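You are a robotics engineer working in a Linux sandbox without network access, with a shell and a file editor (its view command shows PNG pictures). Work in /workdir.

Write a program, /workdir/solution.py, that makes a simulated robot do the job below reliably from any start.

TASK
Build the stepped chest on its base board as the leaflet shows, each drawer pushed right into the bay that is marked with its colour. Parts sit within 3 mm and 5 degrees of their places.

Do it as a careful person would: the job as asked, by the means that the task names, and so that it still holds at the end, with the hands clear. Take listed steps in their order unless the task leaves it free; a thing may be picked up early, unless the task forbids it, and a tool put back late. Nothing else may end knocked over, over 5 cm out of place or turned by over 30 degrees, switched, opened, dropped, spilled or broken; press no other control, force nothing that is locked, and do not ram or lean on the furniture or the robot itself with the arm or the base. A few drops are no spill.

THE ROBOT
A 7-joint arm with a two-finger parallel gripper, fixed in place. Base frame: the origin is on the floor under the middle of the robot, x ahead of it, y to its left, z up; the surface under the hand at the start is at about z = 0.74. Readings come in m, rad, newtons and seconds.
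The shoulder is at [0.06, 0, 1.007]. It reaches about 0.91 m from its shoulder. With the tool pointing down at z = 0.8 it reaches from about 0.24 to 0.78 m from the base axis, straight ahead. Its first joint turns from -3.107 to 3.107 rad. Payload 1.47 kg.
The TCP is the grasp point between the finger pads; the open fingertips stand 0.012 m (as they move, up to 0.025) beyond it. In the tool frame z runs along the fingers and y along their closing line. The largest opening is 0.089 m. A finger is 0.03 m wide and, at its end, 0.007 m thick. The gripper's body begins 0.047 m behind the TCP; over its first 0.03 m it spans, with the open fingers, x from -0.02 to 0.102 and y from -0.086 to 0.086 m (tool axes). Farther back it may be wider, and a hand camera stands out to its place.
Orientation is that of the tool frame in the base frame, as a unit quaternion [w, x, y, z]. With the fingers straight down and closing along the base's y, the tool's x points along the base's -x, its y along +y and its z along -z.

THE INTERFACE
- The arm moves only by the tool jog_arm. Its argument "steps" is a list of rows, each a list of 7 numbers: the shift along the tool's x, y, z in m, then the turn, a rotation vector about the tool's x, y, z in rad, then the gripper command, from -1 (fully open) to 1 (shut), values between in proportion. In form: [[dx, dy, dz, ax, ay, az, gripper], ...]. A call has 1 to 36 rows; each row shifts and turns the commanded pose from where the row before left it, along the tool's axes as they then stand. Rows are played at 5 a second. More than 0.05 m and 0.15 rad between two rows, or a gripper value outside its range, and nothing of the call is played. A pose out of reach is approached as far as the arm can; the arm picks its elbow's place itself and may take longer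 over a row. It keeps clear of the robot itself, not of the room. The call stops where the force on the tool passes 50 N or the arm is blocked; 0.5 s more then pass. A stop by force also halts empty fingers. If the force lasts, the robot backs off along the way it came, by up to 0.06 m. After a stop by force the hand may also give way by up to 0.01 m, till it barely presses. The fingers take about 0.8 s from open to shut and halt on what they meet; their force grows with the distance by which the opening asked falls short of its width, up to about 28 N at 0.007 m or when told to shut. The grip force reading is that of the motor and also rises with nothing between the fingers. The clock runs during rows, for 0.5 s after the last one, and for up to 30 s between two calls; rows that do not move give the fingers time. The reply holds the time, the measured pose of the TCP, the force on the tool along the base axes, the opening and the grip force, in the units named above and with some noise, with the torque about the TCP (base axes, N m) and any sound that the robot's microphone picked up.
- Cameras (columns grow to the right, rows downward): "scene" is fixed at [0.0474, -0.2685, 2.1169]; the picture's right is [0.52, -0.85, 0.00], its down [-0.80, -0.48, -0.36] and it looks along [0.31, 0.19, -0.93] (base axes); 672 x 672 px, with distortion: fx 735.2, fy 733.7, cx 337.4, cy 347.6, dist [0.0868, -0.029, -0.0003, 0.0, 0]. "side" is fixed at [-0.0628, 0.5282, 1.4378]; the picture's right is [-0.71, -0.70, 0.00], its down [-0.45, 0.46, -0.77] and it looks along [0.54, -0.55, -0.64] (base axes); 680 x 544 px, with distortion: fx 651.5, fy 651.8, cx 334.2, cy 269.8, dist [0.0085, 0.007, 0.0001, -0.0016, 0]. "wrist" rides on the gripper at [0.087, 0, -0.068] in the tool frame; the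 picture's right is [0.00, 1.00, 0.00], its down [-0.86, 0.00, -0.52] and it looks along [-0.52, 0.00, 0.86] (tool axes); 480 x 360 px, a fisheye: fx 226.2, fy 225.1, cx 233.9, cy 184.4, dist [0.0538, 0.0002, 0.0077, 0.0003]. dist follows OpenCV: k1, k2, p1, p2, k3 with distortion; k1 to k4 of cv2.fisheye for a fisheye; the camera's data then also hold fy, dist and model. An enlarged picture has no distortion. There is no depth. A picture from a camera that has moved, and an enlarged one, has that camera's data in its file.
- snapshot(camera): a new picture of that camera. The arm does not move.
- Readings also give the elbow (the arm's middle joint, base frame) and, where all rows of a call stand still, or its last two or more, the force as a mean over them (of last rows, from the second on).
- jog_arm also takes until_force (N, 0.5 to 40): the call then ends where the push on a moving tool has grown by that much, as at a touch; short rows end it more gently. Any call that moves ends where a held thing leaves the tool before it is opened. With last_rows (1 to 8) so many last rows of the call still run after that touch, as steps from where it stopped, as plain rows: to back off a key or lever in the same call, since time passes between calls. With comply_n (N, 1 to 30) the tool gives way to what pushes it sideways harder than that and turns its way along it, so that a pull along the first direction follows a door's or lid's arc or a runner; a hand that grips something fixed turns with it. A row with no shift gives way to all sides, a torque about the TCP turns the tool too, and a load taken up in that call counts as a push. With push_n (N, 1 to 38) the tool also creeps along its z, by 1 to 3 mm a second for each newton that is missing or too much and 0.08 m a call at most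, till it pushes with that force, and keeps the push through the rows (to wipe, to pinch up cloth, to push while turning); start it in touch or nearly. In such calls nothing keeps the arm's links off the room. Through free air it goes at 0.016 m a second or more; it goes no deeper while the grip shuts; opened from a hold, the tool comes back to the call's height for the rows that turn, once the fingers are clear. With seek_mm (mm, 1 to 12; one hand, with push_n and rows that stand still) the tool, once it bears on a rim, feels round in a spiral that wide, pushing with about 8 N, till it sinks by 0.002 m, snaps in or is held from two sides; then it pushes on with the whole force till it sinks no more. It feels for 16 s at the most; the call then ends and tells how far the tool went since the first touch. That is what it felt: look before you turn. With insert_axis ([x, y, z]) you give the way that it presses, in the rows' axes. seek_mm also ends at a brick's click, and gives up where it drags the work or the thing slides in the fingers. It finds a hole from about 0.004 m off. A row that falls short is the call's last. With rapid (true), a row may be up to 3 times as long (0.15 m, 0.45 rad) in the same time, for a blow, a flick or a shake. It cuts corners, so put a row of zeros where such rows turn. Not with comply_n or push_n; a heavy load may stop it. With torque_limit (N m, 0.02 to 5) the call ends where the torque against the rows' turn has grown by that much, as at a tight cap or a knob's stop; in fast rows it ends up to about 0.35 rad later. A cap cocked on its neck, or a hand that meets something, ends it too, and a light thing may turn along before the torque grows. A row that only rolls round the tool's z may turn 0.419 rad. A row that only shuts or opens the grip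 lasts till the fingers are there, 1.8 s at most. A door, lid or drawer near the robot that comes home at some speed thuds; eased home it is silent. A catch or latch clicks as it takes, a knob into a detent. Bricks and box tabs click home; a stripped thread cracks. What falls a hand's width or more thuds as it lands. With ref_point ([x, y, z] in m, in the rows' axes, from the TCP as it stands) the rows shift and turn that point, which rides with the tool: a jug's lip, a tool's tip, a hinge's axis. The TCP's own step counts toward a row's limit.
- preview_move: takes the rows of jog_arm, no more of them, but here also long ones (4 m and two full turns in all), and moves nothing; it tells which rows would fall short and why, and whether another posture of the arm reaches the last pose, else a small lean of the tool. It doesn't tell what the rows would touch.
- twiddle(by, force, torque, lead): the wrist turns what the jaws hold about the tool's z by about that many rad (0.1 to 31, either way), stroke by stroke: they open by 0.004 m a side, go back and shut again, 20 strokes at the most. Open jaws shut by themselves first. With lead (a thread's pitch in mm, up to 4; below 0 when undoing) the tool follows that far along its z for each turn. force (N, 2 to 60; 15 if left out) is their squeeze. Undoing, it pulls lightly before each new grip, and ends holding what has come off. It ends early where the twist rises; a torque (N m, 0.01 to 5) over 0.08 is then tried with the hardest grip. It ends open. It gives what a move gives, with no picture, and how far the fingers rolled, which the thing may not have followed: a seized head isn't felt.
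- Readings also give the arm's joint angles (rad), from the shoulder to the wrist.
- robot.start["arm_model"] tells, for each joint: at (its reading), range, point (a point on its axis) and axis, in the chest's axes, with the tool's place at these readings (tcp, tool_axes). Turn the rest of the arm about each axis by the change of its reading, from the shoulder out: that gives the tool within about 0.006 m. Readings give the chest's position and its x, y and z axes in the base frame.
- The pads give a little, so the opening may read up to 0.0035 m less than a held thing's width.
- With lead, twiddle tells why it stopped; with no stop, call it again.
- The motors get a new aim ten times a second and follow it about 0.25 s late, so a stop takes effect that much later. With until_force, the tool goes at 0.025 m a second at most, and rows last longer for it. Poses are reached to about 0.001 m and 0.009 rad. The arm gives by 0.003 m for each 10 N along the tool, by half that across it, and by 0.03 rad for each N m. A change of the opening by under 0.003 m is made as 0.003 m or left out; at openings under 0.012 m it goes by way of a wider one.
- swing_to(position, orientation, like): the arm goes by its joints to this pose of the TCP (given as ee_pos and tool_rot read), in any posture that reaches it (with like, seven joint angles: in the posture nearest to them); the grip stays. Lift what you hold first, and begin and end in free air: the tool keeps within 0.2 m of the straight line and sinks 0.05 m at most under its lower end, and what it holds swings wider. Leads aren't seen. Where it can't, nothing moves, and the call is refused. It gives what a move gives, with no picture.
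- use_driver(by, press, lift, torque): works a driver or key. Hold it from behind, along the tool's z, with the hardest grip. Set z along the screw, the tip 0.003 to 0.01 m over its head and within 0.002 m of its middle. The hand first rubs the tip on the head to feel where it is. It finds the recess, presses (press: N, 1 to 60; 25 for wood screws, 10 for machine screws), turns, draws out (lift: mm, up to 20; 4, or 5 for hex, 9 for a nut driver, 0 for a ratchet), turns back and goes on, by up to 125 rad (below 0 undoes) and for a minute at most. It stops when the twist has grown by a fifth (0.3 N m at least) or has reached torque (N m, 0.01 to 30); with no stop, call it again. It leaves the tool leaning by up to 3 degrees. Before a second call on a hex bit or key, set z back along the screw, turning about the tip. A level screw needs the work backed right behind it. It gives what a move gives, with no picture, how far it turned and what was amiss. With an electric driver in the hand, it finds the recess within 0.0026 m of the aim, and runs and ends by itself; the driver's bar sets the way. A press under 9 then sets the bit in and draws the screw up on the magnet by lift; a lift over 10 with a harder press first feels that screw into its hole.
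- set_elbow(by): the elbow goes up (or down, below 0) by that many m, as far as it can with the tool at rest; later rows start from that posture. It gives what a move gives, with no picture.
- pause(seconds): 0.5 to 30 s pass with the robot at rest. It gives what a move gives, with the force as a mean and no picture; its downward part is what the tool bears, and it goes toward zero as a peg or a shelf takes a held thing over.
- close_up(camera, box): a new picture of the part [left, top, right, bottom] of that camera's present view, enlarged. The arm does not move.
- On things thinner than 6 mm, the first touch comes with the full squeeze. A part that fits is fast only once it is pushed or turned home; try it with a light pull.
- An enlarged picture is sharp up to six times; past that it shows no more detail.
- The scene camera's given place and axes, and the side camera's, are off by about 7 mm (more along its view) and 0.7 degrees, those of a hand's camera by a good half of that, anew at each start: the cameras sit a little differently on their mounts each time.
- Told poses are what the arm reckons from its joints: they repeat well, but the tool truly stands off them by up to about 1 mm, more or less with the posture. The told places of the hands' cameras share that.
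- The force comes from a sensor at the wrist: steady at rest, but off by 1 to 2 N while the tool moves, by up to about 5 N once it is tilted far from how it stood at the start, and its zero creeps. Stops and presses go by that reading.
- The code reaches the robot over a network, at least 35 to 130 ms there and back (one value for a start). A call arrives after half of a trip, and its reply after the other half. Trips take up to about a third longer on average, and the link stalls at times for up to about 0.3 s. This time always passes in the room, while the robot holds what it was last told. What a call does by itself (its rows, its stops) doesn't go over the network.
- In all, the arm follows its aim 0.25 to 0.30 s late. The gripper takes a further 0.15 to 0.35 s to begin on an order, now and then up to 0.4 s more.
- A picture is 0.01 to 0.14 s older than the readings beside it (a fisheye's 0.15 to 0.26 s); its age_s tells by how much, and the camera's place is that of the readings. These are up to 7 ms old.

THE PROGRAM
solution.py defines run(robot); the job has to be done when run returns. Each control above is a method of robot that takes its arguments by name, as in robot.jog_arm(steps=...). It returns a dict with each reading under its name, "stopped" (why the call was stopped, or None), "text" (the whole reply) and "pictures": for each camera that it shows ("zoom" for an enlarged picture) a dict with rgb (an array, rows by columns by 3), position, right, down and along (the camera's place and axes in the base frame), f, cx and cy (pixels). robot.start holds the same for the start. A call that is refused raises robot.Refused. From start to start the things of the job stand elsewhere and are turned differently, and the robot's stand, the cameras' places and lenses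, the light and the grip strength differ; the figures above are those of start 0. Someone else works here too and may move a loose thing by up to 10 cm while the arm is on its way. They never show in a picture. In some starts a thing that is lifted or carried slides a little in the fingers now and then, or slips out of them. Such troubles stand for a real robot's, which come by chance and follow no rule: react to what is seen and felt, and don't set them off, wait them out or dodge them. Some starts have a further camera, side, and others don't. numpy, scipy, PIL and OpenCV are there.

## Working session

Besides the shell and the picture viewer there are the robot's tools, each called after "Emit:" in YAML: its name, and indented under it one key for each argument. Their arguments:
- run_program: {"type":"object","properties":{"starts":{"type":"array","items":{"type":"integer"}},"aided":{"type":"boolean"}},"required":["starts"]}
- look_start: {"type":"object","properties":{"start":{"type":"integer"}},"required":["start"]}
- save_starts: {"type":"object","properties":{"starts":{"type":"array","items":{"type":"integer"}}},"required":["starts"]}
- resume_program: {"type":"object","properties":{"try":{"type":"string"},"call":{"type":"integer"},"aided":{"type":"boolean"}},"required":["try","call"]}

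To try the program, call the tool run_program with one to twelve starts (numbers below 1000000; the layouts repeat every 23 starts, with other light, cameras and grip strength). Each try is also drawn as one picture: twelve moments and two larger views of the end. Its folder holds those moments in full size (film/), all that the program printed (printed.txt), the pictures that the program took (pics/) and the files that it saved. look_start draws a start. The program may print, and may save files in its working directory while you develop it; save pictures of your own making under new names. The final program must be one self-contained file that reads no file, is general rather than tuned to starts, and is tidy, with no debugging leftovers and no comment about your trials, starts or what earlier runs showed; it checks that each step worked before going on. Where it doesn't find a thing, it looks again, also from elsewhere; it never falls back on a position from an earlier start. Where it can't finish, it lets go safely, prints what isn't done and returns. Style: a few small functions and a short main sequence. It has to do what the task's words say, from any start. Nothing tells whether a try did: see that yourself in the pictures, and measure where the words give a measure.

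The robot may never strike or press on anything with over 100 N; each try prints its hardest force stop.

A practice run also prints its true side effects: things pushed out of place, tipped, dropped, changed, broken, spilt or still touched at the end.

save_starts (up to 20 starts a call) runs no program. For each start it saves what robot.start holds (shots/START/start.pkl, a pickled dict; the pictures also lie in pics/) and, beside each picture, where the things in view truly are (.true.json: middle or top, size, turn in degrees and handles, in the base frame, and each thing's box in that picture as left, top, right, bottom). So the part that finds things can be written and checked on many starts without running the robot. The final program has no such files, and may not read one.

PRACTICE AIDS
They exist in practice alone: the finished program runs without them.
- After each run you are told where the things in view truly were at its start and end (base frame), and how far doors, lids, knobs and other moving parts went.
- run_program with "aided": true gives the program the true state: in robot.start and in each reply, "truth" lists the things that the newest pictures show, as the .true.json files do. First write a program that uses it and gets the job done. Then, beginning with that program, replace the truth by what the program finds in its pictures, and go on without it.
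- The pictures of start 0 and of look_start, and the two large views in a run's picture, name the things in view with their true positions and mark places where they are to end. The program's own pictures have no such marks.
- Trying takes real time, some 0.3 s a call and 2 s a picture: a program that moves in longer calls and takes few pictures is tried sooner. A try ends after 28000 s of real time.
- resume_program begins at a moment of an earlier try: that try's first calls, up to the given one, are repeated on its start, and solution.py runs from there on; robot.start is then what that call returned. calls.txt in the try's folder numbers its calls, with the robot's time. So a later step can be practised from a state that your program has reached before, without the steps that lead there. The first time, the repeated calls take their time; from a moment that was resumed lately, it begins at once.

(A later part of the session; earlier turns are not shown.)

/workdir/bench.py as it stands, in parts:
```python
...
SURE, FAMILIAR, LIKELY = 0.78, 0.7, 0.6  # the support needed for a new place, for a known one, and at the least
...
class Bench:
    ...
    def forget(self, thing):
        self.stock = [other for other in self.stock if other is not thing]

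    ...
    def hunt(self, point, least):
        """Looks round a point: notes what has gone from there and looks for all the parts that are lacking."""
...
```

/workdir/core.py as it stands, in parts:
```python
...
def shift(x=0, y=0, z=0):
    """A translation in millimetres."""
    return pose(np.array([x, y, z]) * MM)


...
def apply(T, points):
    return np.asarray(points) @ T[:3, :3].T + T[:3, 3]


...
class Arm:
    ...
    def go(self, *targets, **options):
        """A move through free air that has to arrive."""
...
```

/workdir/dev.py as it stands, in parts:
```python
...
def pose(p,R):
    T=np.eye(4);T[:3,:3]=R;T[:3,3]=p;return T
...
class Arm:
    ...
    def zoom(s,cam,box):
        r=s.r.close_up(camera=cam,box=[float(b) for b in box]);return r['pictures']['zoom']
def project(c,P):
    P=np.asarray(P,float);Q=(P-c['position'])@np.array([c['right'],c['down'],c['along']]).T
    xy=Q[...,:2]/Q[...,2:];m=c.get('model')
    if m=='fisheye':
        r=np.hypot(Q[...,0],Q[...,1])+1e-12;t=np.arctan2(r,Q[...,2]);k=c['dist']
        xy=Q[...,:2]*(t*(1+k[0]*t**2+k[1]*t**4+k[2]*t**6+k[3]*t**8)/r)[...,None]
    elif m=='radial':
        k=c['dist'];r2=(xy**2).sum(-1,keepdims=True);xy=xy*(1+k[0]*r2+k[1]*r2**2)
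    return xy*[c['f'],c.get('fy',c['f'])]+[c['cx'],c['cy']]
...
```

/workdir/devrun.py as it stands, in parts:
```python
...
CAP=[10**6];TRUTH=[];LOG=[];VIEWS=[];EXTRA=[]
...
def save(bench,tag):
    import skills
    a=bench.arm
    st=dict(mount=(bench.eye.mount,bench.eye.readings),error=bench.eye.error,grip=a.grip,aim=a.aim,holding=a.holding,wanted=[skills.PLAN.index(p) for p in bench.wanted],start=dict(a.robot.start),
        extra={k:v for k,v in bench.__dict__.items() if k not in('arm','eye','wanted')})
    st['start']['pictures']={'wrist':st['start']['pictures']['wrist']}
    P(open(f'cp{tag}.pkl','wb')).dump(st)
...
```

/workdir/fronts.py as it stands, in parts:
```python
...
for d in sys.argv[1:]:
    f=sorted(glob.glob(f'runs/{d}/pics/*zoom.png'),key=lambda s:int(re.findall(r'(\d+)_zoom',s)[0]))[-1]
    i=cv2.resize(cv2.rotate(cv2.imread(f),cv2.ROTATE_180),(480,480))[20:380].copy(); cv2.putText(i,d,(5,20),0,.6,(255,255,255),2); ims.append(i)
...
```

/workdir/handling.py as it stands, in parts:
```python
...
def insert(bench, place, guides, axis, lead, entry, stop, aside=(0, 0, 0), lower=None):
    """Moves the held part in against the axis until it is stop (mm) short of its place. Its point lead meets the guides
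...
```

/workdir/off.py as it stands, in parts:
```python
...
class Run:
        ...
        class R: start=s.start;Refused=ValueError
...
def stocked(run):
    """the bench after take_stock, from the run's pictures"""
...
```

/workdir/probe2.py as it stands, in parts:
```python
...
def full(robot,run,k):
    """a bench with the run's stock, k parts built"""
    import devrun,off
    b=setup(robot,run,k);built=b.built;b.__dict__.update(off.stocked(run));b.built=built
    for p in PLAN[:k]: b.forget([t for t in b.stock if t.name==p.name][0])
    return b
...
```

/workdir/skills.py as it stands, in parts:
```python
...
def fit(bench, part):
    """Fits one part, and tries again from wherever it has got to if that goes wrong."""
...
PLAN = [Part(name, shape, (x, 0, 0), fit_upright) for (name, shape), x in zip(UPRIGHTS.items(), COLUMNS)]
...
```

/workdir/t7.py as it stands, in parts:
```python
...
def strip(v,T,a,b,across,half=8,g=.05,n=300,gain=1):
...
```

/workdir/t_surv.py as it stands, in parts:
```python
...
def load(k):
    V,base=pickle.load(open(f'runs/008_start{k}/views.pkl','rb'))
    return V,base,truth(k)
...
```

View /tmp/m.png

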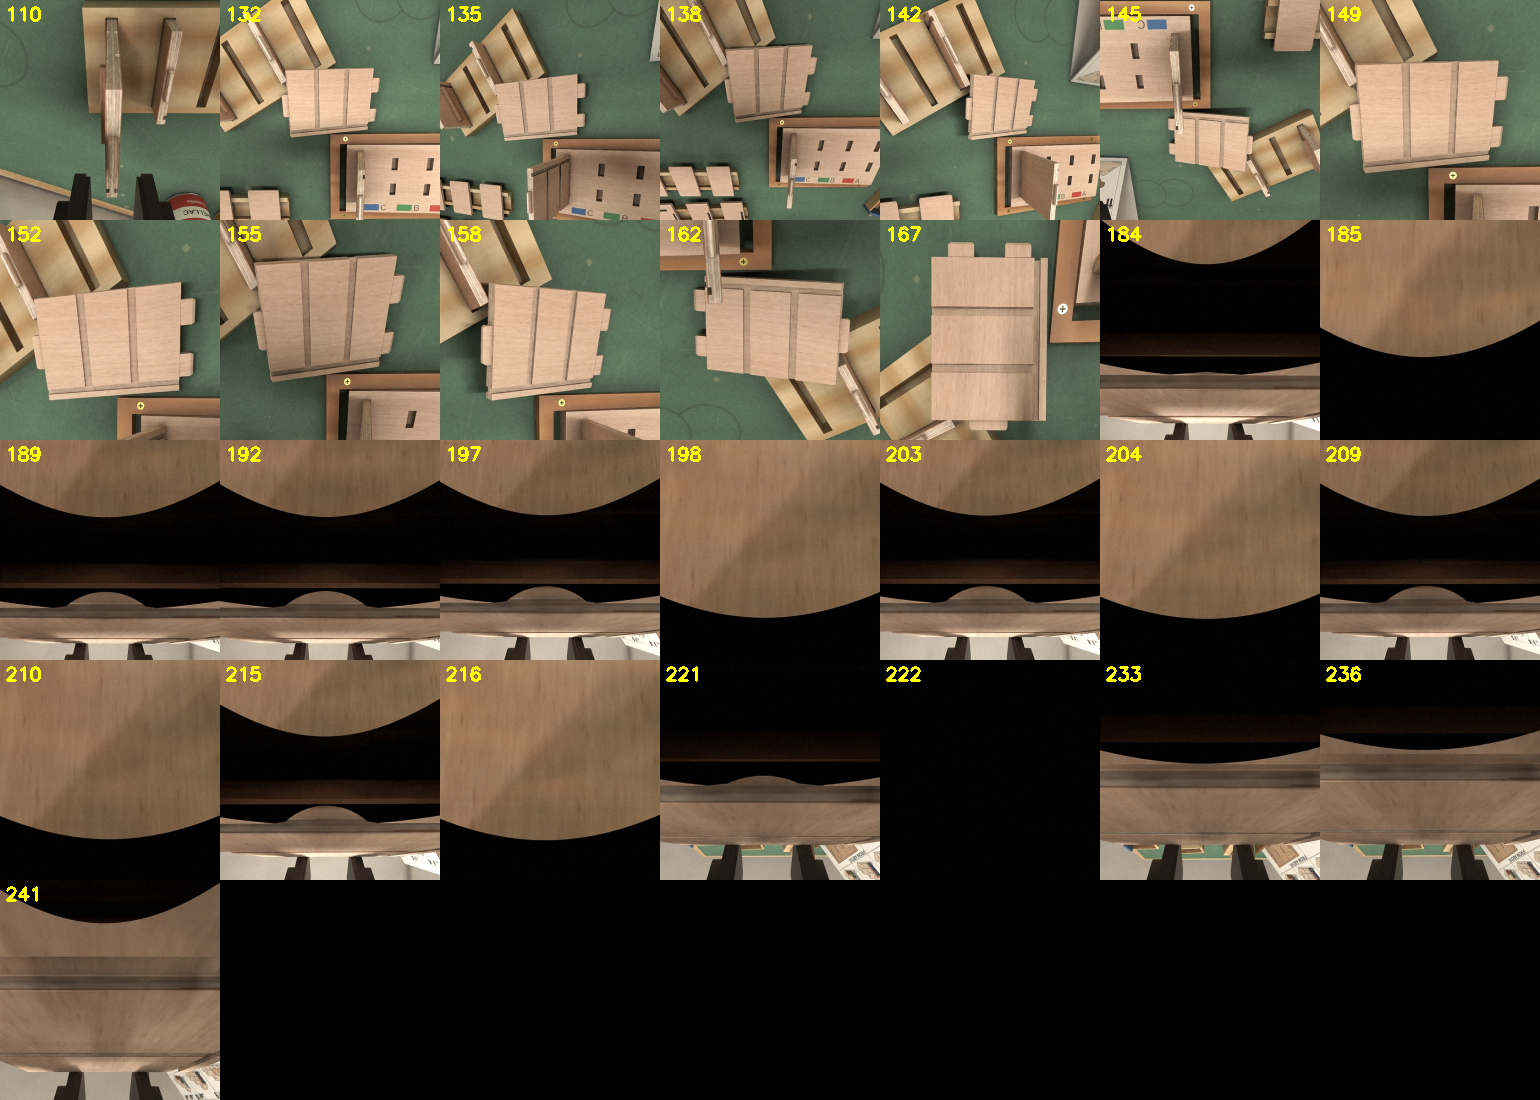

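```bash
cd /workdir && python3 - <<'E'
import glob,json,re,numpy as np,sys,cv2
np.set_printoptions(suppress=True,precision=3,linewidth=200)
n=lambda s:int(re.findall(r'(\d+)_zoom',s)[0])
fs=sorted(glob.glob('runs/075_start91/pics/*zoom.json'),key=n)
calls=[l.split() for l in open('runs/075_start91/calls.txt')]
clo=[int(c[0]) for c in calls if c[3]=='close_up']
print(len(fs),len(clo))
ims=[]
for f,c in zip(fs,clo):
    p=json.load(open(f))
    if c>200 and p['position'][2]<1.05:
        print(c,n(f),np.array(p['position']),np.array(p['along']),np.array(p['right']))
        i=cv2.imread(f[:-4]+'png');s=300/max(i.shape[:2]);i=cv2.resize(i,None,fx=s,fy=s,interpolation=cv2.INTER_AREA);o=np.zeros((300,300,3),np.uint8);o[:i.shape[0],:i.shape[1]]=i
        cv2.putText(o,f'c{c}',(5,20),0,.6,(0,255,255),2);ims.append(o)
while len(ims)%5: ims.append(ims[0]*0)
cv2.imwrite('/tmp/m.png',np.vstack([np.hstack(ims[k:k+5]) for k in range(0,len(ims),5)]))
E
```

```text
198 198
202 241 [0.563 0.016 0.922] [ 0.008 -0.939 -0.345] [ 1.     0.009 -0.   ]
262 305 [ 0.273 -0.023  0.851] [ 0.761  0.359 -0.54 ] [-0.145  0.906  0.398]
305 351 [ 0.746 -0.268  0.934] [-0.128 -0.186 -0.974] [-0.734 -0.642  0.219]
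313 360 [ 0.456 -0.087  0.893] [ 0.082  0.152 -0.985] [ 0.868 -0.497 -0.005]
314 361 [ 0.456 -0.087  0.893] [ 0.082  0.152 -0.985] [ 0.868 -0.497 -0.005]
323 370 [ 0.456 -0.087  0.881] [ 0.087  0.146 -0.985] [ 0.868 -0.497  0.003]
346 394 [ 0.347 -0.233  0.926] [ 0.217  0.378 -0.9  ] [ 0.867 -0.499 -0.001]
391 441 [ 0.315 -0.187  0.926] [ 0.368  0.234 -0.9  ] [ 0.546 -0.838  0.005]
466 519 [ 0.471 -0.089  0.929] [ 0.249  0.037 -0.968] [ 0.15  -0.989  0.001]
475 529 [ 0.414 -0.074  0.892] [ 0.123  0.216 -0.969] [ 0.867 -0.498 -0.001]
476 530 [ 0.414 -0.074  0.892] [ 0.123  0.216 -0.969] [ 0.867 -0.498 -0.001]
486 540 [ 0.413 -0.074  0.88 ] [ 0.126  0.22  -0.967] [ 0.869 -0.496  0.   ]
509 564 [ 0.348 -0.232  0.926] [ 0.217  0.382 -0.898] [ 0.866 -0.5   -0.003]
554 610 [ 0.317 -0.185  0.926] [ 0.372  0.241 -0.896] [ 0.544 -0.839  0.001]
599 656 [ 0.281 -0.15   0.92 ] [ 0.594  0.151 -0.79 ] [ 0.246 -0.969 -0.001]
638 697 [ 0.355 -0.109  0.849] [ 0.786  0.2   -0.585] [-0.244  0.97   0.003]
647 706 [ 0.357 -0.171  0.813] [ 0.407  0.705 -0.581] [-0.865  0.502  0.003]
648 707 [ 0.357 -0.171  0.813] [ 0.407  0.705 -0.581] [-0.865  0.502  0.003]
651 710 [ 0.357 -0.171  0.8  ] [ 0.407  0.705 -0.581] [-0.865  0.501  0.003]
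675 735 [ 0.347 -0.232  0.926] [ 0.219  0.38  -0.899] [ 0.865 -0.502 -0.001]
720 781 [ 0.317 -0.187  0.926] [ 0.36   0.238 -0.902] [ 0.558 -0.83   0.003]
```

View /tmp/m.png

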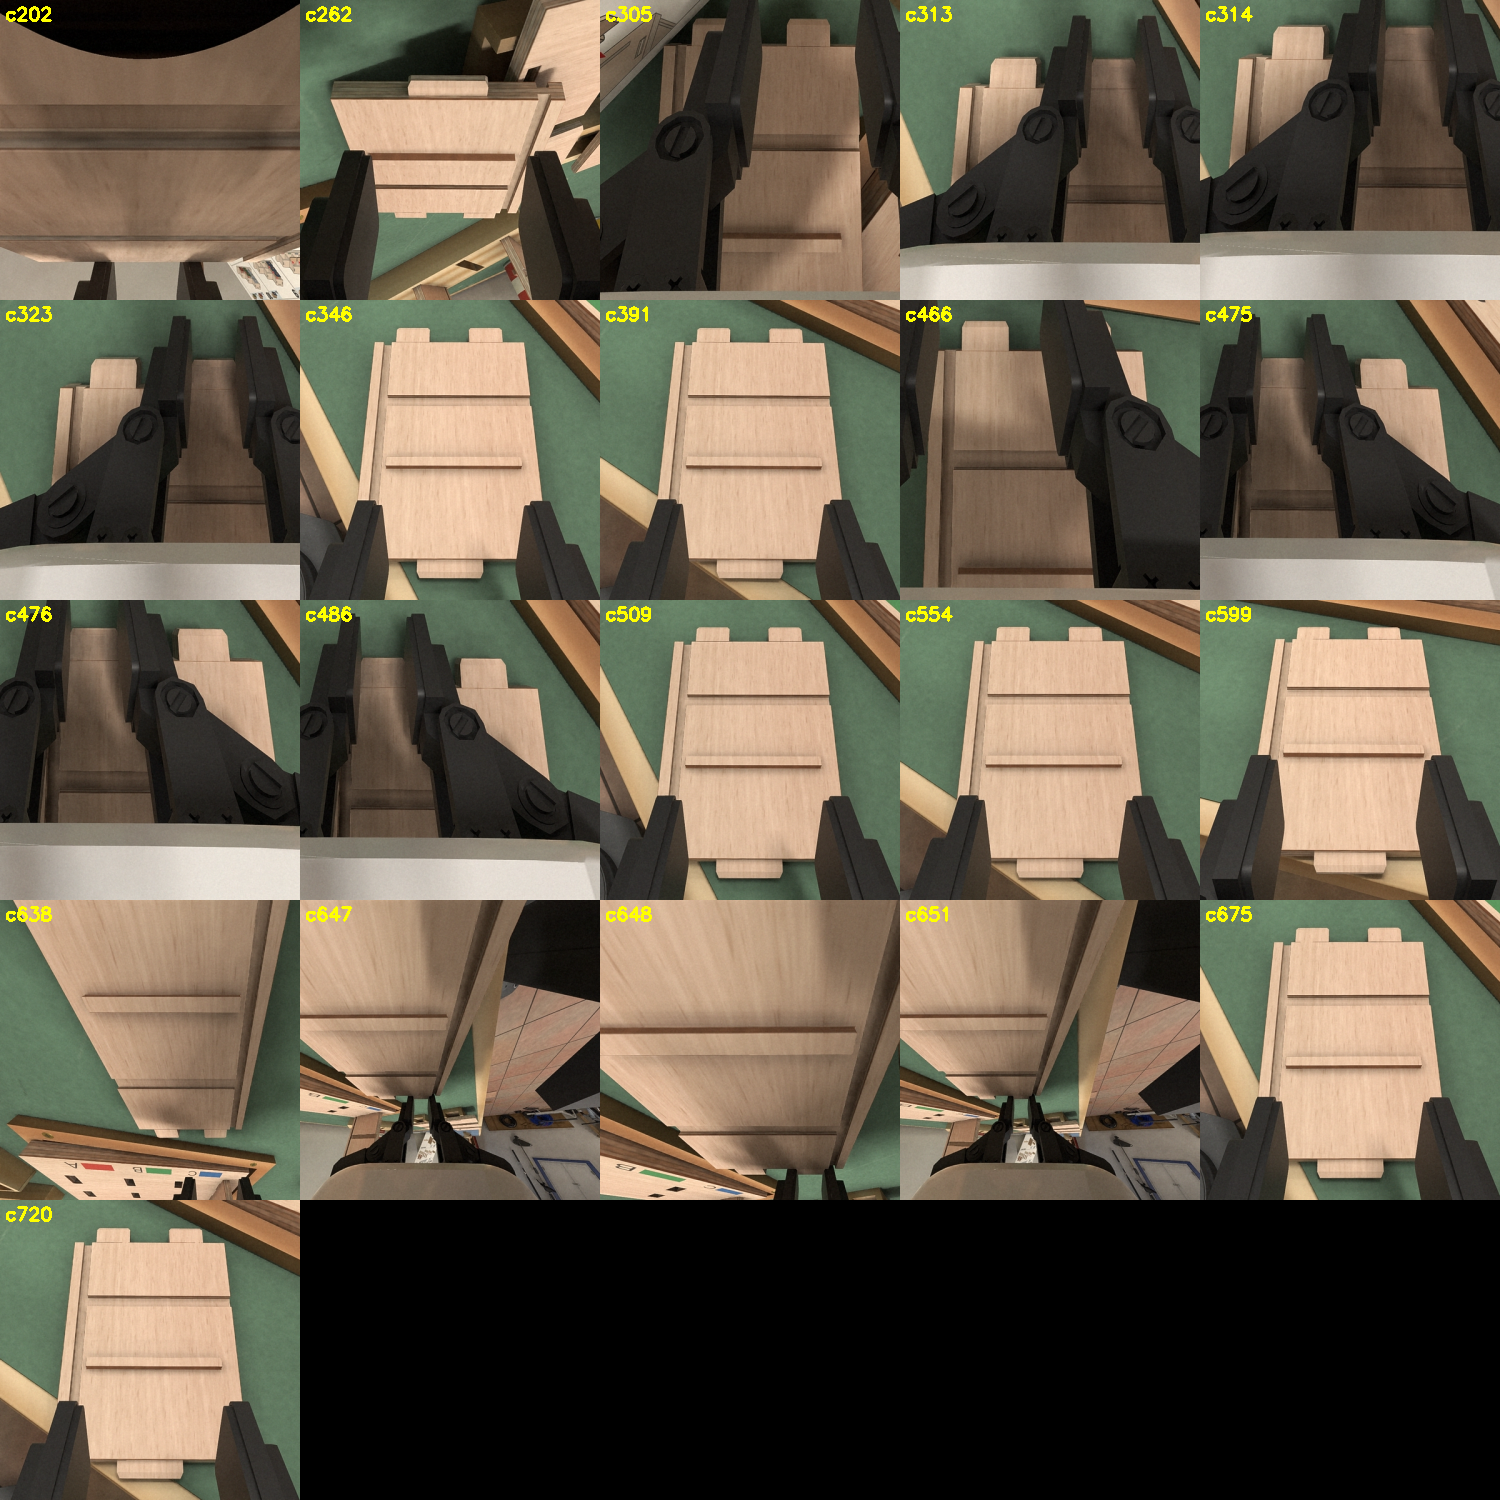

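```bash
cd /workdir && python3 -c "
import off
b=off.stocked('075_start91');R=off.Run('075_start91');print(R.chest[:3,3],[t.name for t in b['stock']])
" 2>&1 | tail -3
cat > solution.py <<'E'
import sys
sys.path.insert(0,'/workdir')
from probe2 import *
import devrun,handling
@dev
def run(robot):
    b=full(robot,'075_start91',1)
    t=[t for t in b.stock if t.name=='tall inner upright'][0];b.forget(t)
    b.hunt(np.array([.4,-.13,.75]),SURE)
    devrun.save(b,'a');print('cpa@',robot.n)
    arm=b.arm;go=arm.go
    def slow(*path,**kw):
        if sys._getframe(1).f_code.co_name!='carry': return go(*path,**kw)
        print('held',b.load.pose.round(3)*1e3)
        for P in path:
            try: go(P,rest=0)
            finally:
                r=robot.snapshot(camera='scene');c=apply(arm.pose@b.load.pose,b.load.shape.middle)
                print((arm.pose[:3,3]*1e3).round(),'z',arm.pose[:3,2].round(2).tolist(),'w',arm.opening,arm.reply['grasp_force'],arm.reply['force'],(c*1e3).round(),[(t['centre'],t.get('yaw'),t.get('tilt')) for t in r['truth'] if 'tall inner' in t['name']],arm.reply['stopped'])
    arm.go=slow
    devrun.CAP[0]=robot.n+110
    try: PLAN[1].fit(b,PLAN[1],b.chest@shift(*PLAN[1].place))
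    except Restaged: print('restaged')
E
```

```text
wide t 0.79 0.95 narrow 0.84 1.00 narrow 0.81 0.99 shelf  0.91 0.99 shelf  0.91 1.00 shelf  0.89 1.00   rack 0.95 0.91 0.89 0.89  rack 0.91 0.80 0.65 0.85  lacks [] spots 30
[ 0.6 -0.1  0.8] ['middle bay drawer', 'left bay drawer', 'left bay drawer', 'middle bay drawer', 'left bay drawer', 'right bay drawer', 'wide top board', 'narrow top board', 'narrow top board', 'shelf board', 'shelf board', 'shelf board', 'tall end upright', 'tall inner upright', 'medium upright', 'short upright', 'tall back panel', 'medium back panel', 'short back panel', 'crest strip']
```

Emit:
resume_program:
  try: "075_start91"
  call: 342
  aided: true

```text
start 91: the program ran to its end; ended at 830 s after 49 calls; force stops 0; side effects: chest upright is still touched; picture: runs/079_start91/film.png
truly, at the start (base frame, m): tall end upright middle [0.725, 0.121, 0.819], turned -61.0 degrees; tall inner upright middle [0.774, 0.032, 0.819], turned -61.0 degrees; medium upright middle [0.702, 0.163, 0.797], turned -61.0 degrees; short upright middle [0.749, 0.077, 0.775], turned -61.0 degrees; tall back panel middle [0.657, -0.42, 0.807], turned -96.0 degrees; medium back panel middle [0.664, -0.35, 0.787], turned -96.0 degrees; short back panel middle [0.65, -0.489, 0.775], turned -96.0 degrees; wide top board middle [0.392, 0.29, 0.764], turned -88.0 degrees; narrow top board middle [0.395, 0.186, 0.764], turned -88.0 degrees; narrow top board middle [0.398, 0.093, 0.764], turned -88.0 degrees; crest strip middle [0.643, -0.559, 0.77], turned -96.0 degrees; blue chest drawer middle [0.548, -0.436, 0.758], turned 98.0 degrees; shelf board middle [0.504, 0.28, 0.763], turned -90.0 degrees; blue chest drawer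 middle [0.437, -0.307, 0.758], turned -109.0 degrees; shelf board middle [0.504, 0.195, 0.763], turned -90.0 degrees; blue chest drawer middle [0.393, -0.498, 0.758], turned -86.0 degrees
truly, at the end (base frame, m): tall end upright middle [0.565, -0.047, 0.82], turned -90.0 degrees; tall inner upright middle [0.413, -0.137, 0.782], turned 36.0 degrees; medium upright middle [0.702, 0.163, 0.797], turned -61.0 degrees; short upright middle [0.75, 0.078, 0.775], turned -62.0 degrees; tall back panel middle [0.657, -0.42, 0.807], turned -96.0 degrees; medium back panel middle [0.664, -0.35, 0.787], turned -96.0 degrees; short back panel middle [0.65, -0.489, 0.775], turned -96.0 degrees; wide top board middle [0.392, 0.29, 0.764], turned -88.0 degrees; narrow top board middle [0.395, 0.186, 0.764], turned -88.0 degrees; narrow top board middle [0.398, 0.093, 0.764], turned -86.0 degrees; crest strip middle [0.643, -0.559, 0.77], turned -96.0 degrees; blue chest drawer middle [0.548, -0.436, 0.758], turned 98.0 degrees; shelf board middle [0.504, 0.28, 0.763], turned -90.0 degrees; blue chest drawer middle [0.437, -0.307, 0.758], turned -109.0 degrees; shelf board middle [0.504, 0.195, 0.763], turned -90.0 degrees; blue chest drawer middle [0.393, -0.498, 0.758], turned -86.0 degrees
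```

```bash
cd /workdir && cp fallback_075.py solution.py; cat runs/079_start91/dbg.txt | cut -c1-260; tail -14 runs/079_start91/trace.txt
```

```text
hunt0 0.88 exam 0.89 0.39 0.40 0.79 0.89 0.90 [  20. -171.  -11.] [1.0, 0.0, 0.0] flat 0.88 cpa@ 30

  restage w30 lean 1.00 0.57 to [-26.  -0.  61.] [0. 0. 1.] @30 tall inne 0.84 c20h20 held [[  843.     0.  -538.    60.]
 [    0. -1000.     0.     0.]
 [ -538.     0.  -843.   134.]
 [    0.     0.     0.  1000.]]
[ 353. -222.  816.] z [0.42, 0.73, -0.54] w 30.0 20.4 [0.1, 0.3, -0.4] [ 394. -148.  796.] [([0.393, -0.151, 0.776], 60.0, 73)] None
[ 355. -208.  823.] z [0.49, 0.62, -0.61] w 30.0 20.8 [-0.3, 0.5, -0.7] [ 406. -143.  796.] [([0.403, -0.148, 0.776], 52.0, 68)] None
[ 358. -193.  830.] z [0.53, 0.5, -0.68] w 30.0 20.9 [-2.9, -0.3, 0.7] [ 416. -138.  797.] [([0.411, -0.143, 0.777], 43.0, 63)] None
[ 360. -181.  839.] z [0.54, 0.4, -0.74] w 30.0 21.2 [-19.9, -3.2, 10.2] [ 422. -136.  798.] [([0.413, -0.137, 0.782], 36.0, 60)] None
TROUBLE the arm fell short
31 swing_to travel/cross/swing p[ 352.2 -223.1 1070.1] q-0.90 -0.39 0.20 2.12 0.08 1.40 -1.77 w28.5 F[-0.4 -0.1  0.1]   
32 jog_arm grip/travel/slow p[ 352.5 -222.9  919.6] q-0.87 -0.10 -0.08 2.34 0.56 1.23 -2.29 w42.5 F[-0.3  0.1  0.1]   
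33 jog_arm grip/travel/slow p[ 352.2 -222.1  815.8] q-1.03 0.37 -0.07 2.23 0.82 1.36 -2.70 w42.5 F[-0.1  0.6  0.2]   
35 jog_arm restage/grip/slow p[ 353.  -221.9  796.3] q-1.03 0.43 -0.07 2.22 0.84 1.33 -2.73 w42.5 F[-0.1  0.2  0.3]   
36 jog_arm take/restage/grip p[ 352.7 -222.5  766.2] q-1.03 0.51 -0.06 2.20 0.85 1.29 -2.78 w42.5 F[-0.1  0.4  0.1]   
37 jog_arm restage/grip/set_opening p[ 352.7 -222.4  766.2] q-1.03 0.51 -0.06 2.20 0.85 1.29 -2.78 w35.1 F[-0.1  0.3  0.1]   
38 jog_arm grip/press/glide p[ 352.7 -222.7  765.6] q-1.03 0.51 -0.06 2.20 0.85 1.29 -2.78 w35.1 F[-0.1  0.2  0.6] stopped in row 3: the force on the tool changed by as much as was asked; the commanded pose now lies on the row's line, as far along as the tool got  
39 jog_arm restage/grip/set_opening p[ 352.7 -222.7  765.8] q-1.03 0.51 -0.06 2.20 0.85 1.29 -2.78 w30.0 F[0.  0.2 0.3]   
40 jog_arm restage/grip/slow p[ 352.5 -222.   795.6] q-1.03 0.43 -0.07 2.22 0.83 1.33 -2.73 w30.0 F[ 0.   0.2 -0.4]   
41 every row is in reach
42 jog_arm insert/carry/slow p[ 352.6 -221.6  815.9] q-1.03 0.37 -0.07 2.23 0.82 1.36 -2.70 w30.0 F[ 0.1  0.3 -0.4]   
44 jog_arm insert/carry/slow p[ 354.9 -207.8  823. ] q-0.99 0.20 -0.07 2.41 0.92 1.19 -2.63 w30.0 F[-0.3  0.5 -0.7]   
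46 jog_arm insert/carry/slow p[ 358.1 -193.1  830.5] q-0.95 0.04 -0.05 2.56 1.00 1.03 -2.52 w30.0 F[-2.9 -0.3  0.7]   
48 jog_arm insert/carry/slow p[ 360.2 -181.1  839.3] q-0.90 -0.11 -0.00 2.68 1.05 0.88 -2.35 w30.0 F[-19.9  -3.2  10.2]   
```

View /workdir/runs/079_start91/film.png

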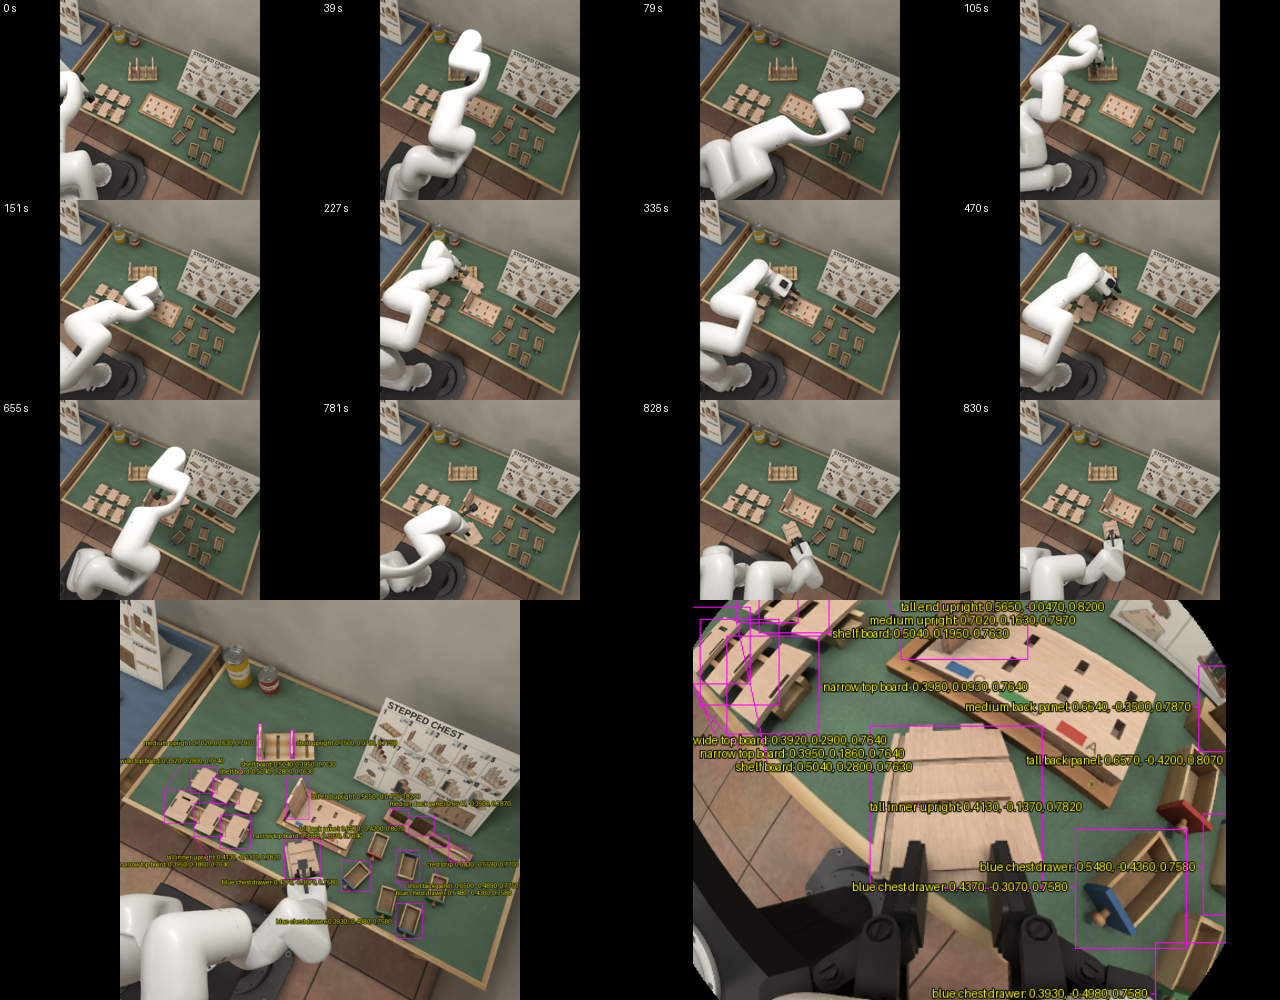

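```bash
cd /workdir && grep -h "restage w" runs/0[4-7]*/dbg.txt | grep -i "tall inne\|tall end\|medium up\|short upr" | cut -c1-230 | head -70
```

```text
  restage w20 lean 0.20 0.47 to [-380. -170.  -12.] [-1.  0.  0.] @138 medium up 0.73 c27h20 held 0.84 SLID 0.92 [ 0.8  0.2  0.3  9.1 -7.6  2.3] < [-0.4 -0.4  0.1] tilt 90 89.4 > held 0.89 < [-1.1 -0.4 -0.4] tilt 91 89.8 > exam 0.
  restage w30 lean 1.00 0.66 to [-175.  151.   39.] [-0. -0.  1.] @177 medium up 0.79 c22h40 held 0.80 < [-1.3  0.3  0.1] tilt 1 1.0 > held 0.88 < [-1.   0.1  0.7] tilt 1 1.0 > exam 0.87 0.79 0.55 0.58 0.87 0.85 [-175.  150.   39.
  restage w82 lean 0.43 0.20 to [  60. -170.  -12.] [-1.  0.  0.] @259 medium up 0.84 c17h20 held 0.46 SLID 0.88 [  3.1  -0.5  -0.5  12.6 -12.1  72.1] < [-1.5  0.5 -0.4] tilt 89 89.2 > room -3.1 held 0.90 < [-1.2  0.8  0.5] tilt 9
  restage w30 lean 1.00 0.66 to [-175.  151.   39.] [-0. -0.  1.] @295 medium up 0.79 c35h100longt4 held 0.76 SLID 0.83 [  1.8  -0.8  -0.5  -8.2 -18.7  -0.5] < [-1.8  0.1  0.6] tilt 1 0.8 > held 0.82 < [-1.5  0.5  0.6] tilt 1 0.8 
  restage w20 lean 0.40 0.97 to [  60. -170.  -12.] [-1.  0.  0.] @225 medium up 0.88 c28h20 held 0.93 held 0.93 exam 0.92 0.27 0.39 0.76 0.92 0.92 [  60. -169.  -11.] [-1.0, -0.0, -0.09] 
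  restage w30 lean 1.00 0.66 to [26. -0. 39.] [0. 0. 1.] @261 medium up 0.89 c14h40 held 0.89 held 0.83 exam 0.93 0.72 0.50 0.55 0.93 0.93 [26. -0. 39.] [0.0, 0.0, 1.0] medium up 0.94 
  restage w9 lean 0.20 0.20 to [31. -0. 39.] [0. 0. 1.] @338 medium up 0.86 
  restage w9 lean 0.01 0.01 to [31. -0. 39.] [0. 0. 1.] @377 medium up 0.87 c23h20 held 0.84 held 0.88 exam 0.88 0.69 0.52 0.51 0.66 0.88 [30.  1. 39.] [-0.0, -0.0, 1.0] medium up 0.89 c3h0 held 0.82 held 0.84 ok 0.91 1.4  cp3@452
  restage w9 lean 0.01 0.56 to [31. -0. 39.] [0. 0. 1.] @178 medium up 0.92 c17h40 held 1.00 held 0.94 SLID 0.96 g1.8 [-0.6  2.2  0.2 33.   6.8 -2.5] again held 0.97 held 0.97 exam 0.89 0.66 0.49 0.50 0.89 0.89 [30.  0. 39.] [-0.0
  restage w9 lean 0.01 0.01 to [31.  0. 39.] [0. 0. 1.] @148 medium up 0.83 c4h0 held 0.94 held 0.92 exam 0.82 0.71 0.48 0.59 0.82 0.78 [31. -0. 39.] [0.0, 0.0, 1.0]  cp3@183 v37
  restage w20 lean 0.01 0.01 to [ -20. -170.  -12.] [1. 0. 0.] @111 tall inne 0.80 c29h60 held 0.67 room -1.1 held 0.69 exam 0.91 0.34 0.32 0.78 0.91 0.92 [ -19. -170.  -11.] [1.0, -0.0, 0.0] flat 0.89 
  restage w30 lean 1.00 0.57 to [-26.  -0.  61.] [0. 0. 1.] @150 tall inne 0.89 c27h20long held 0.83 held 0.90 exam 0.88 0.59 0.53 0.51 0.88 0.62 [-26.   0.  61.] [0.0, 0.0, 1.0]  cp2@197 v40
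  restage w30 lean 1.00 0.57 to [-26.  -0.  61.] [0. 0. 1.] @30 tall inne 0.84 c20h20 held [[  843.     0.  -538.    60.]
```

```bash
cd /workdir && sed -n 1,175p vision.py
```

```text
from core import *


# ---------------------------------------------------------------- shapes (mm; x right, y to the back, z up)

def ring(x0, x1, y0, y1, z):
    corners = [(x0, y0, z), (x1, y0, z), (x1, y1, z), (x0, y1, z)]
    return [(corners[k], corners[(k + 1) % 4]) for k in range(4)]


def posts(xs, ys, z0, z1):
    return [((x, y, z0), (x, y, z1)) for x in xs for y in ys]


def along_y(xs, y0, y1, zs):
    return [((x, y0, z), (x, y1, z)) for x in xs for z in zs]


def along_x(x0, x1, ys, zs):
    return [((x0, y, z), (x1, y, z)) for y in ys for z in zs]


class Shape:
    """edges: what is fitted to pictures; blocks: what hides and obstructs; plan: the light and dark patches seen
    from above, at plan_z; rest: its height over the mat where it is kept; twins: the axes about which half a turn
    changes nothing; handles: each block and axis across which the fingers can hold it."""

    def __init__(self, edges, blocks, plan=(), plan_z=0, rest=0, twins=(), handles=()):
        self.edges = np.array(edges, float).reshape(-1, 2, 3) * MM
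        self.blocks = np.array(blocks, float).reshape(-1, 3, 2) * MM
        self.plan, self.plan_z, self.rest, self.twins, self.handles = plan, plan_z, rest, twins, handles
        self.size = self.blocks[..., 1].max(0) / MM
        self.corners = box_corners(np.c_[self.blocks[..., 0].min(0), self.blocks[..., 1].max(0)])
        self.middle, extent = self.corners.mean(0), np.ptp(self.corners, axis=0)
        self.core = (self.middle[:, None] + np.outer(np.maximum(extent / 2 - 12.5 * MM, MM), (-1, 1)))[None]

    def turned(self, T, axes):
        """The pose T, and T after half a turn about each of these axes through the middle."""
        return [T] + [T @ pose(self.middle) @ turn(*np.eye(3)[axis] * np.pi) @ pose(-self.middle) for axis in axes]

    def alike(self, T):
        return self.turned(T, self.twins)


X, Y, Z = range(3)
SIDES = np.r_[np.eye(3), -np.eye(3)]
COLUMNS = (-85.5, -28.5, 28.5, 85.5)
BAYS = (-57, 0, 57)
FLOORS = (0, 44.3, 88.3)
ROOFS = (126, 82, 38)
BASE_HEIGHT = 18
MARKS = [(x - 18.9, x + 6.9, -62, -50.1) for x in BAYS]


def base_board():
    holes = [(x - 4.8, x + 4.8, y - 10.3, y + 10.3) for x in COLUMNS for y in (-22, 22)]
    outline = (-107.9, 107.9, -65.9, 53.9)
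    edges = [edge for box in holes + MARKS + [outline] for edge in ring(*box, 0)]
    return Shape(edges, [(*outline, -BASE_HEIGHT, 0)], [(*outline, 1)] + [(*box, -1) for box in holes + MARKS],
                 rest=BASE_HEIGHT)


def upright(height, sides, ledge):
    """sides: for each face with a panel groove (-1 left, 1 right) the heights of its shelf grooves."""
    edges = along_y((-4.3, 4.3), -45, 34, [height]) + along_x(-4.2, 4.2, (-45, 45), [height])
    edges += along_y((-4.3, 4.3), 40, 45, [height]) + posts((-4.3, 4.3), (-45, 45), 0, height)
    edges += along_x(-4.5, 4.5, [-45], [0])
    for side, grooves in sides.items():
        edges += along_y([1.7 * side], 35, 39.6, [height]) + along_x(1.7 * side, 4.2 * side, (35, 39.6), [height])
        edges += along_y([4.5 * side], -45, 34, [z + rise for z in grooves for rise in (0, 6.6)])
        edges += along_x(1.5 * side, 4.5 * side, [-45], [z + rise for z in grooves for rise in (0, 6.6)])
        edges += posts([4.5 * side], (35, 39.6), 0, height)
    ledge_heights = (height - 44, height - 50) if ledge else ()
    edges += along_y([8.5], -35, 34, ledge_heights) + along_x(4.5, 8.5, [-35], ledge_heights)
    edges += along_x(-2.6, 2.6, (-15, 15), [height])
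    for y0, y1 in ((-45, -32), (-12, 12), (32, 45)):
        edges += along_y((-4.5, 4.5), y0, y1, [0])
    edges += posts((-4.5, 4.5), (-32, -12, 12, 32), -9, 0) + posts((-2.6, 2.6), (-15, 15), height, height + 5)
    edges += along_y((-3, 3), -29, -15, [-12]) + along_y((-3, 3), 15, 29, [-12])
    edges += along_y((-1.5, 1.5), -13, 13, [height + 7.5])
    blocks = [(-4.4, 4.4, -45, 45, 0, height), (-2.7, 2.7, -15, 15, height, height + 7.5)]
    blocks += [(-4.4, 4.4, y - 10, y + 10, -12, 0) for y in (-22, 22)]
    blocks += [(4.5, 8.5, -35, 34, height - 50, height - 44)] * ledge
    return Shape(edges, blocks, rest=18.3, handles=((0, X), (0, Z), (1, Y), (2, Y), (3, Y)))


def back_panel(height, rest):
    low, high = 2.8, height - 2.8
    edges = ring(-25.4, 25.4, -1.2, 1.2, height) + ring(-25.4, 25.4, -1.2, 1.2, 0)
    edges += posts((-26.2, 26.2), (-2, 2), low, high) + along_x(-26.2, 26.2, (-2, 2), (low, high))
    edges += [((26.2 * x, 2 * y, start), (25.4 * x, 1.2 * y, end))
              for x in (-1, 1) for y in (-1, 1) for start, end in ((low, 0), (high, height))]
    blocks = [(-26.2, 26.2, -2, 2, low, high), (-25.8, 25.8, -1.6, 1.6, 0, height)]
    return Shape(edges, blocks, rest=rest, twins=(X, Y, Z), handles=((0, X), (0, Y), (1, Z)))


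def crest_strip():
    arch = [(-30, 0), (-30, 13), (-20, 20), (-7, 23), (7, 23), (20, 20), (30, 13), (30, 0)]
    edges = [((a[0], y, a[1]), (b[0], y, b[1])) for a, b in zip(arch, arch[1:]) for y in (-3, 3)]
    edges += along_y((-30, 30), -3, 3, (0, 13)) + along_y((-20, 20), -3, 3, [20])
    edges += along_x(-30, -15, (-3, 3), [0]) + along_x(15, 30, (-3, 3), [0])
    edges += posts((-15, 15), (-3, 3), -5, 0) + along_x(-13.7, 13.7, (-1.8, 1.8), [-7.5])
    blocks = [(-30, 30, -3, 3, 0, 13), (-20, 20, -3, 3, 0, 20), (-7, 7, -3, 3, -7.5, 23), (-15, 15, -3, 3, -7.5, 0)]
    blocks += [(-x, x, -3, 3, 0, z) for x, z in ((27.5, 15.5), (25, 17.2), (22.5, 19), (16, 21.3), (11.5, 22.4))]
    return Shape(edges, blocks, rest=22, twins=(Z,), handles=((0, X), (1, Y), (2, Z), (3, X)))


def top_board(half, slots, twin):
    outline = (-half, half, -46.9, 46.9)
    edges = [edge for box in [outline] + slots for z in (8, 0) for edge in ring(*box, z)]
    return Shape(edges, [(*outline, 0, 8)], [(*outline, 1)] + [(*box, -1) for box in slots], 8, 20.3,
                 twins=(twin,), handles=((0, X), (0, Z)))


def shelf_board():
    edges = along_y((-26.4, 26.4), -35.5, 35.5, (6, 0)) + along_x(-25, 25, (-39.5, 39.5), (4.8, 1.2))
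    blocks = [(-26.4, 26.4, -35.5, 35.5, 0, 6), (-25.2, 25.2, -39.5, 39.5, 1.2, 4.8)]
    return Shape(edges, blocks, [(-26.4, 26.4, -39, 39, 1)], 6, 20.4, (X, Y, Z), ((0, X), (1, Y), (0, Z)))


def drawer_box():
    edges = ring(-23.3, 23.3, 0, 5.8, 36.9) + posts((-23.3, 23.3), (0, 5.8), 0, 36.9) + along_x(-23.3, 23.3, (0, 5.8), [0])
    edges += along_y((-23.3, 23.3, -19.5, 19.5), 7, 72, [31]) + along_y((-23.3, 23.3), 7, 72, [0])
    edges += along_x(-19.5, 19.5, [72.8], [31]) + along_x(-20, 20, [78.3], (2, 29.3))
    edges += posts((-21.3, 21.3), [78.3], 2, 29.3)
    blocks = [(-23.3, 23.3, 0, 5.8, 0, 36.9), (-23.3, 23.3, 0, 75, 0, 31), (-21.3, 21.3, 0, 78.3, 2, 29.3),
              (-6.5, 6.5, -14, 0, 12, 25)]
    return Shape(edges, blocks, [(-23.3, 23.3, 6, 78, 1), (-19.5, 19.5, 6, 72.8, -1)], 31,
                 handles=((1, X), (2, Y), (1, Z)))


def rails(half):
    ridges = [(-half, half, y, y + 8) for y in (-24, 16)]
    edges = ring(*ridges[0], 20) + ring(*ridges[1], 20) + ring(-half, half, -24, 24, 0)
    blocks = [(*ridge, 0, 20) for ridge in ridges] + [(-half, half, -24, 24, 0, 10)]
    return Shape(edges, blocks, [(-half, half, -24, 24, 1)], 20, twins=(Z,))


def rack(half_length, half_depth, height, walls):
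    outline = (-half_length, half_length, -half_depth, half_depth)
    edges = ring(*outline, height) + ring(*outline, 0)
    return Shape(edges, [(*wall, 0, height) for wall in walls], [(*outline, 1)], height, twins=(Z,))


BASE = base_board()
UPRIGHTS = {"tall end upright": upright(126, {1: (38, 82)}, False),
            "tall inner upright": upright(126, {-1: (38, 82), 1: (38,)}, True),
            "medium upright": upright(82, {-1: (38,), 1: ()}, True), "short upright": upright(38, {-1: ()}, False)}
PANELS = {"tall back panel": back_panel(125.7, 3.7), "medium back panel": back_panel(81.7, 5.7),
          "short back panel": back_panel(37.7, 15.7)}
CREST = crest_strip()
NARROW_TOP = top_board(28.9, [(20, 25.9, -15.5, 15.5)], X)
WIDE_TOP = top_board(34.4, [(25.5, 31.4, -15.4, 15.4), (-31.4, -25.5, -15.4, 15.4), (-15.3, 15.3, 24.7, 31.3)], Y)
SHELF = shelf_board()
DRAWER = drawer_box()
UPRIGHT_RACK = rack(100, 54, 24, [(max(x - 19.5, -100), min(x + 19.5, 100), -54, 54) for x in range(-100, 101, 50)]
                    + [(-100, 100, -54, -46), (-100, 100, 46, 54)])
PANEL_RACK = rack(143, 22, 28, [(-143, 143, -22, -3), (-143, 143, 3, 22)]
                  + [(x - 3, x + 3, -3, 3) for x in range(-140, 141, 70)])
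TOP_RAILS, SHELF_RAILS = rails(135), rails(125)
TABLE = Shape([], [(-900, 900, -900, 900, -100, 0)])
UNDERLAY = Shape(ring(-125, 125, -83, 71, -7), [(-125, 125, -83, 71, -BASE_HEIGHT, -7)])
LEAFLET = Shape([], [(-216, 216, -8, 10, 0, 300), (-140, 140, 0, 150, -60, 300)], [(-210, 210, 0, 120, 1)], twins=(Z,))


# ---------------------------------------------------------------- finding and fitting

def search(views, shape, floor, centre, extent, count=1, grain=1.5 * MM):
    """The best places, as (score, pose), where the shape's plan shows within extent of centre."""
    height = floor + (shape.rest + shape.plan_z) * MM
    corner = np.asarray(centre[:2]) - extent
    size = tuple(int(n) for n in 2 * np.asarray(extent) * np.ones(2) / grain)
    to_base = np.array([[grain, 0, corner[0]], [0, grain, corner[1]], [0, 0, height], [0, 0, 1]])
    field, weight = np.zeros(size[::-1] + (2,), np.float32), np.zeros(size[::-1], np.float32)
    for view in views:
```

```bash
cd /workdir && python3 - <<'E'
import glob,re,numpy as np
rows=[]
for f in sorted(glob.glob('runs/0[5-7]*/dbg.txt')):
    for l in open(f):
        for m in re.finditer(r'held (\d\.\d\d)((?: SLID \d\.\d\d[^\]]*\])*)',l):
            s=re.findall(r'SLID (\d\.\d\d)[^\[]*(\[[^\]]*\])',m.group(2))
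            rows.append((float(s[-1][0]) if s else float(m.group(1)),f.split('/')[1],l[:60].strip(),s[-1][1] if s else ''))
a=np.array([r[0] for r in rows]);print(len(a),np.percentile(a,[.5,1,2,5,10,50]))
for r in sorted(rows)[:22]: print(r)
big=[r for r in rows if r[3] and max(abs(float(x)) for x in r[3][1:-1].split()[:3])>5]
print(len(big));[print(r) for r in big[:30]]
E
cat runs/070_start*/printed.txt | grep -o "Trouble.*" | sort | uniq -c | sort -rn
```

```text
296 [0.516  0.638  0.679  0.7575 0.81   0.895 ]
(0.43, '058_start40', '!! medium back panel: the arm did not arrive (out of reach)', '')
(0.44, '057_start41', '!! tall back panel: the arm did not arrive (stopped in row 5', '')
(0.6, '057_start41', '!! tall back panel: the arm did not arrive (out of reach) @3', '')
(0.64, '058_start40', '!! medium back panel: the arm did not arrive (out of reach)', '')
(0.67, '057_start41', '!! tall back panel: the arm did not arrive (out of reach) @3', '')
(0.67, '058_start43', 'restage w20 lean 0.01 0.01 to [ -20. -170.  -12.] [1. 0. 0', '')
(0.68, '057_start41', 'restage w4 lean 0.40 1.17 to [256. 109.  49.] [ 0. -0.  1.', '[  14.5    1.     5.8    6.9 -115.3   15.4]')
(0.69, '058_start43', 'restage w20 lean 0.01 0.01 to [ -20. -170.  -12.] [1. 0. 0', '')
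(0.71, '057_start41', 'G [0. 0. 0.] held 0.75 left 30.7 [-0. -0.  1.] held 0.62', '[-11.1  -0.3  10.4  -0.1 100.4 -18.5]')
(0.72, '058_start42', 'restage w60 lean 0.80 0.77 to [-57.  28. 142.] [0. 0. 1.]', '')
(0.75, '057_start41', 'G [0. 0. 0.] held 0.75 left 30.7 [-0. -0.  1.] held 0.62', '')
(0.75, '058_start40', 'G [ 0.3  0.2 -0. ] held 0.98 exam 0.75 0.76 0.75 0.76 0.', '')
(0.75, '058_start40', 'G [ 0.3  0.2 -0. ] held 0.98 exam 0.75 0.76 0.75 0.76 0.', '')
(0.75, '058_start40', 'G [ 0.3  0.2 -0. ] held 0.98 exam 0.75 0.76 0.75 0.76 0.', '')
(0.75, '058_start40', 'G [ 0.3  0.2 -0. ] held 0.98 exam 0.75 0.76 0.75 0.76 0.', '')
(0.76, '055_start45', 'short bac 0.87 carry high held 0.76 < [-0.4  0.6 -0.6] tilt', '')
(0.76, '056_start42', 'restage w9 lean 0.01 0.56 to [31. -0. 39.] [0. 0. 1.] @178', '')
(0.78, '057_start41', 'G [0. 0. 0.] held 0.65 SLID 0.78 g2.6 [ -0.4  -0.1   5.9', '[ -0.4  -0.1   5.9   2.6  22.1 -14. ]')
(0.79, '058_start40', 'G [ 0.3  0.2 -0. ] held 0.98 exam 0.75 0.76 0.75 0.76 0.', '')
(0.79, '058_start40', 'G [ 0.3  0.2 -0. ] held 0.98 exam 0.75 0.76 0.75 0.76 0.', '')
(0.79, '058_start40', 'G [ 0.3  0.2 -0. ] held 0.98 exam 0.75 0.76 0.75 0.76 0.', '')
(0.79, '058_start42', 'restage w60 lean 0.80 0.77 to [-57.  28. 142.] [0. 0. 1.]', '')
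9
(0.9, '055_start41', 'tall end  0.86 c16h0 held 0.50 SLID 0.90 g8.5 [  0.1  -2.5', '[  0.1  -2.5  -5.9 -15.1  -0.9   3.2]')
(0.97, '055_start45', 'tall end  0.82 c14h0 held 0.63 SLID 0.97 g8.1 [ 0.4  0.4 -7.', '[ 0.4  0.4 -7.9  2.6 -3.4  3.2]')
(0.88, '056_start39', 'short upr 0.63 c22h0 held 0.73 SLID 0.88 g4.5 [-0.7  2.2 -6.', '[-0.7  2.2 -6.7 19.7 11.6 -0.8]')
(0.68, '057_start41', 'restage w4 lean 0.40 1.17 to [256. 109.  49.] [ 0. -0.  1.', '[  14.5    1.     5.8    6.9 -115.3   15.4]')
(0.71, '057_start41', 'G [0. 0. 0.] held 0.75 left 30.7 [-0. -0.  1.] held 0.62', '[-11.1  -0.3  10.4  -0.1 100.4 -18.5]')
(0.78, '057_start41', 'G [0. 0. 0.] held 0.65 SLID 0.78 g2.6 [ -0.4  -0.1   5.9', '[ -0.4  -0.1   5.9   2.6  22.1 -14. ]')
(0.83, '057_start41', 'G [0. 0. 0.] held 0.65 SLID 0.78 g2.6 [ -0.4  -0.1   5.9', '[-60.3   0.5  11.3   1.1 559.7 -11.3]')
(0.88, '058_start40', 'restage w4 lean 0.40 1.17 to [225. 106.  29.] [0. 0. 1.] @', '[-38.6  -0.1  22.3  -1.3 550.8   1.8]')
(0.8, '074_start68', 'restage w4 lean 0.80 0.77 to [358.  86.  17.] [-0.  0.  1.', '[   7.5    1.5   -5.1   12.9 -205.4    4.2]')
      5 Trouble with the left bay drawer: it slipped out of the fingers.
      4 Trouble with the left bay drawer: the arm fell short.
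      3 Trouble with the shelf board: it slipped out of the fingers.
      3 Trouble with the middle bay drawer: the arm fell short.
      2 Trouble with the short back panel: it slipped out of the fingers.
      1 Trouble with the short upright: the fingers met something.
      1 Trouble with the short upright: it slipped out of the fingers.
      1 Trouble with the narrow top board: the fingers met something.
      1 Trouble with the narrow top board: it slipped out of the fingers.
      1 Trouble with the middle bay drawer: the arm was stopped (stopped in row 7: the force on the tool changed by as much as was asked; the commanded pose now lies on the row's line, as far along as the tool got).
      1 Trouble with the middle bay drawer: it slipped out of the fingers.
      1 Trouble with the medium upright: it slipped out of the fingers.
      1 Trouble with the medium back panel: it slipped out of the fingers.
      1 Trouble with the left bay drawer: it is not where it was.
```

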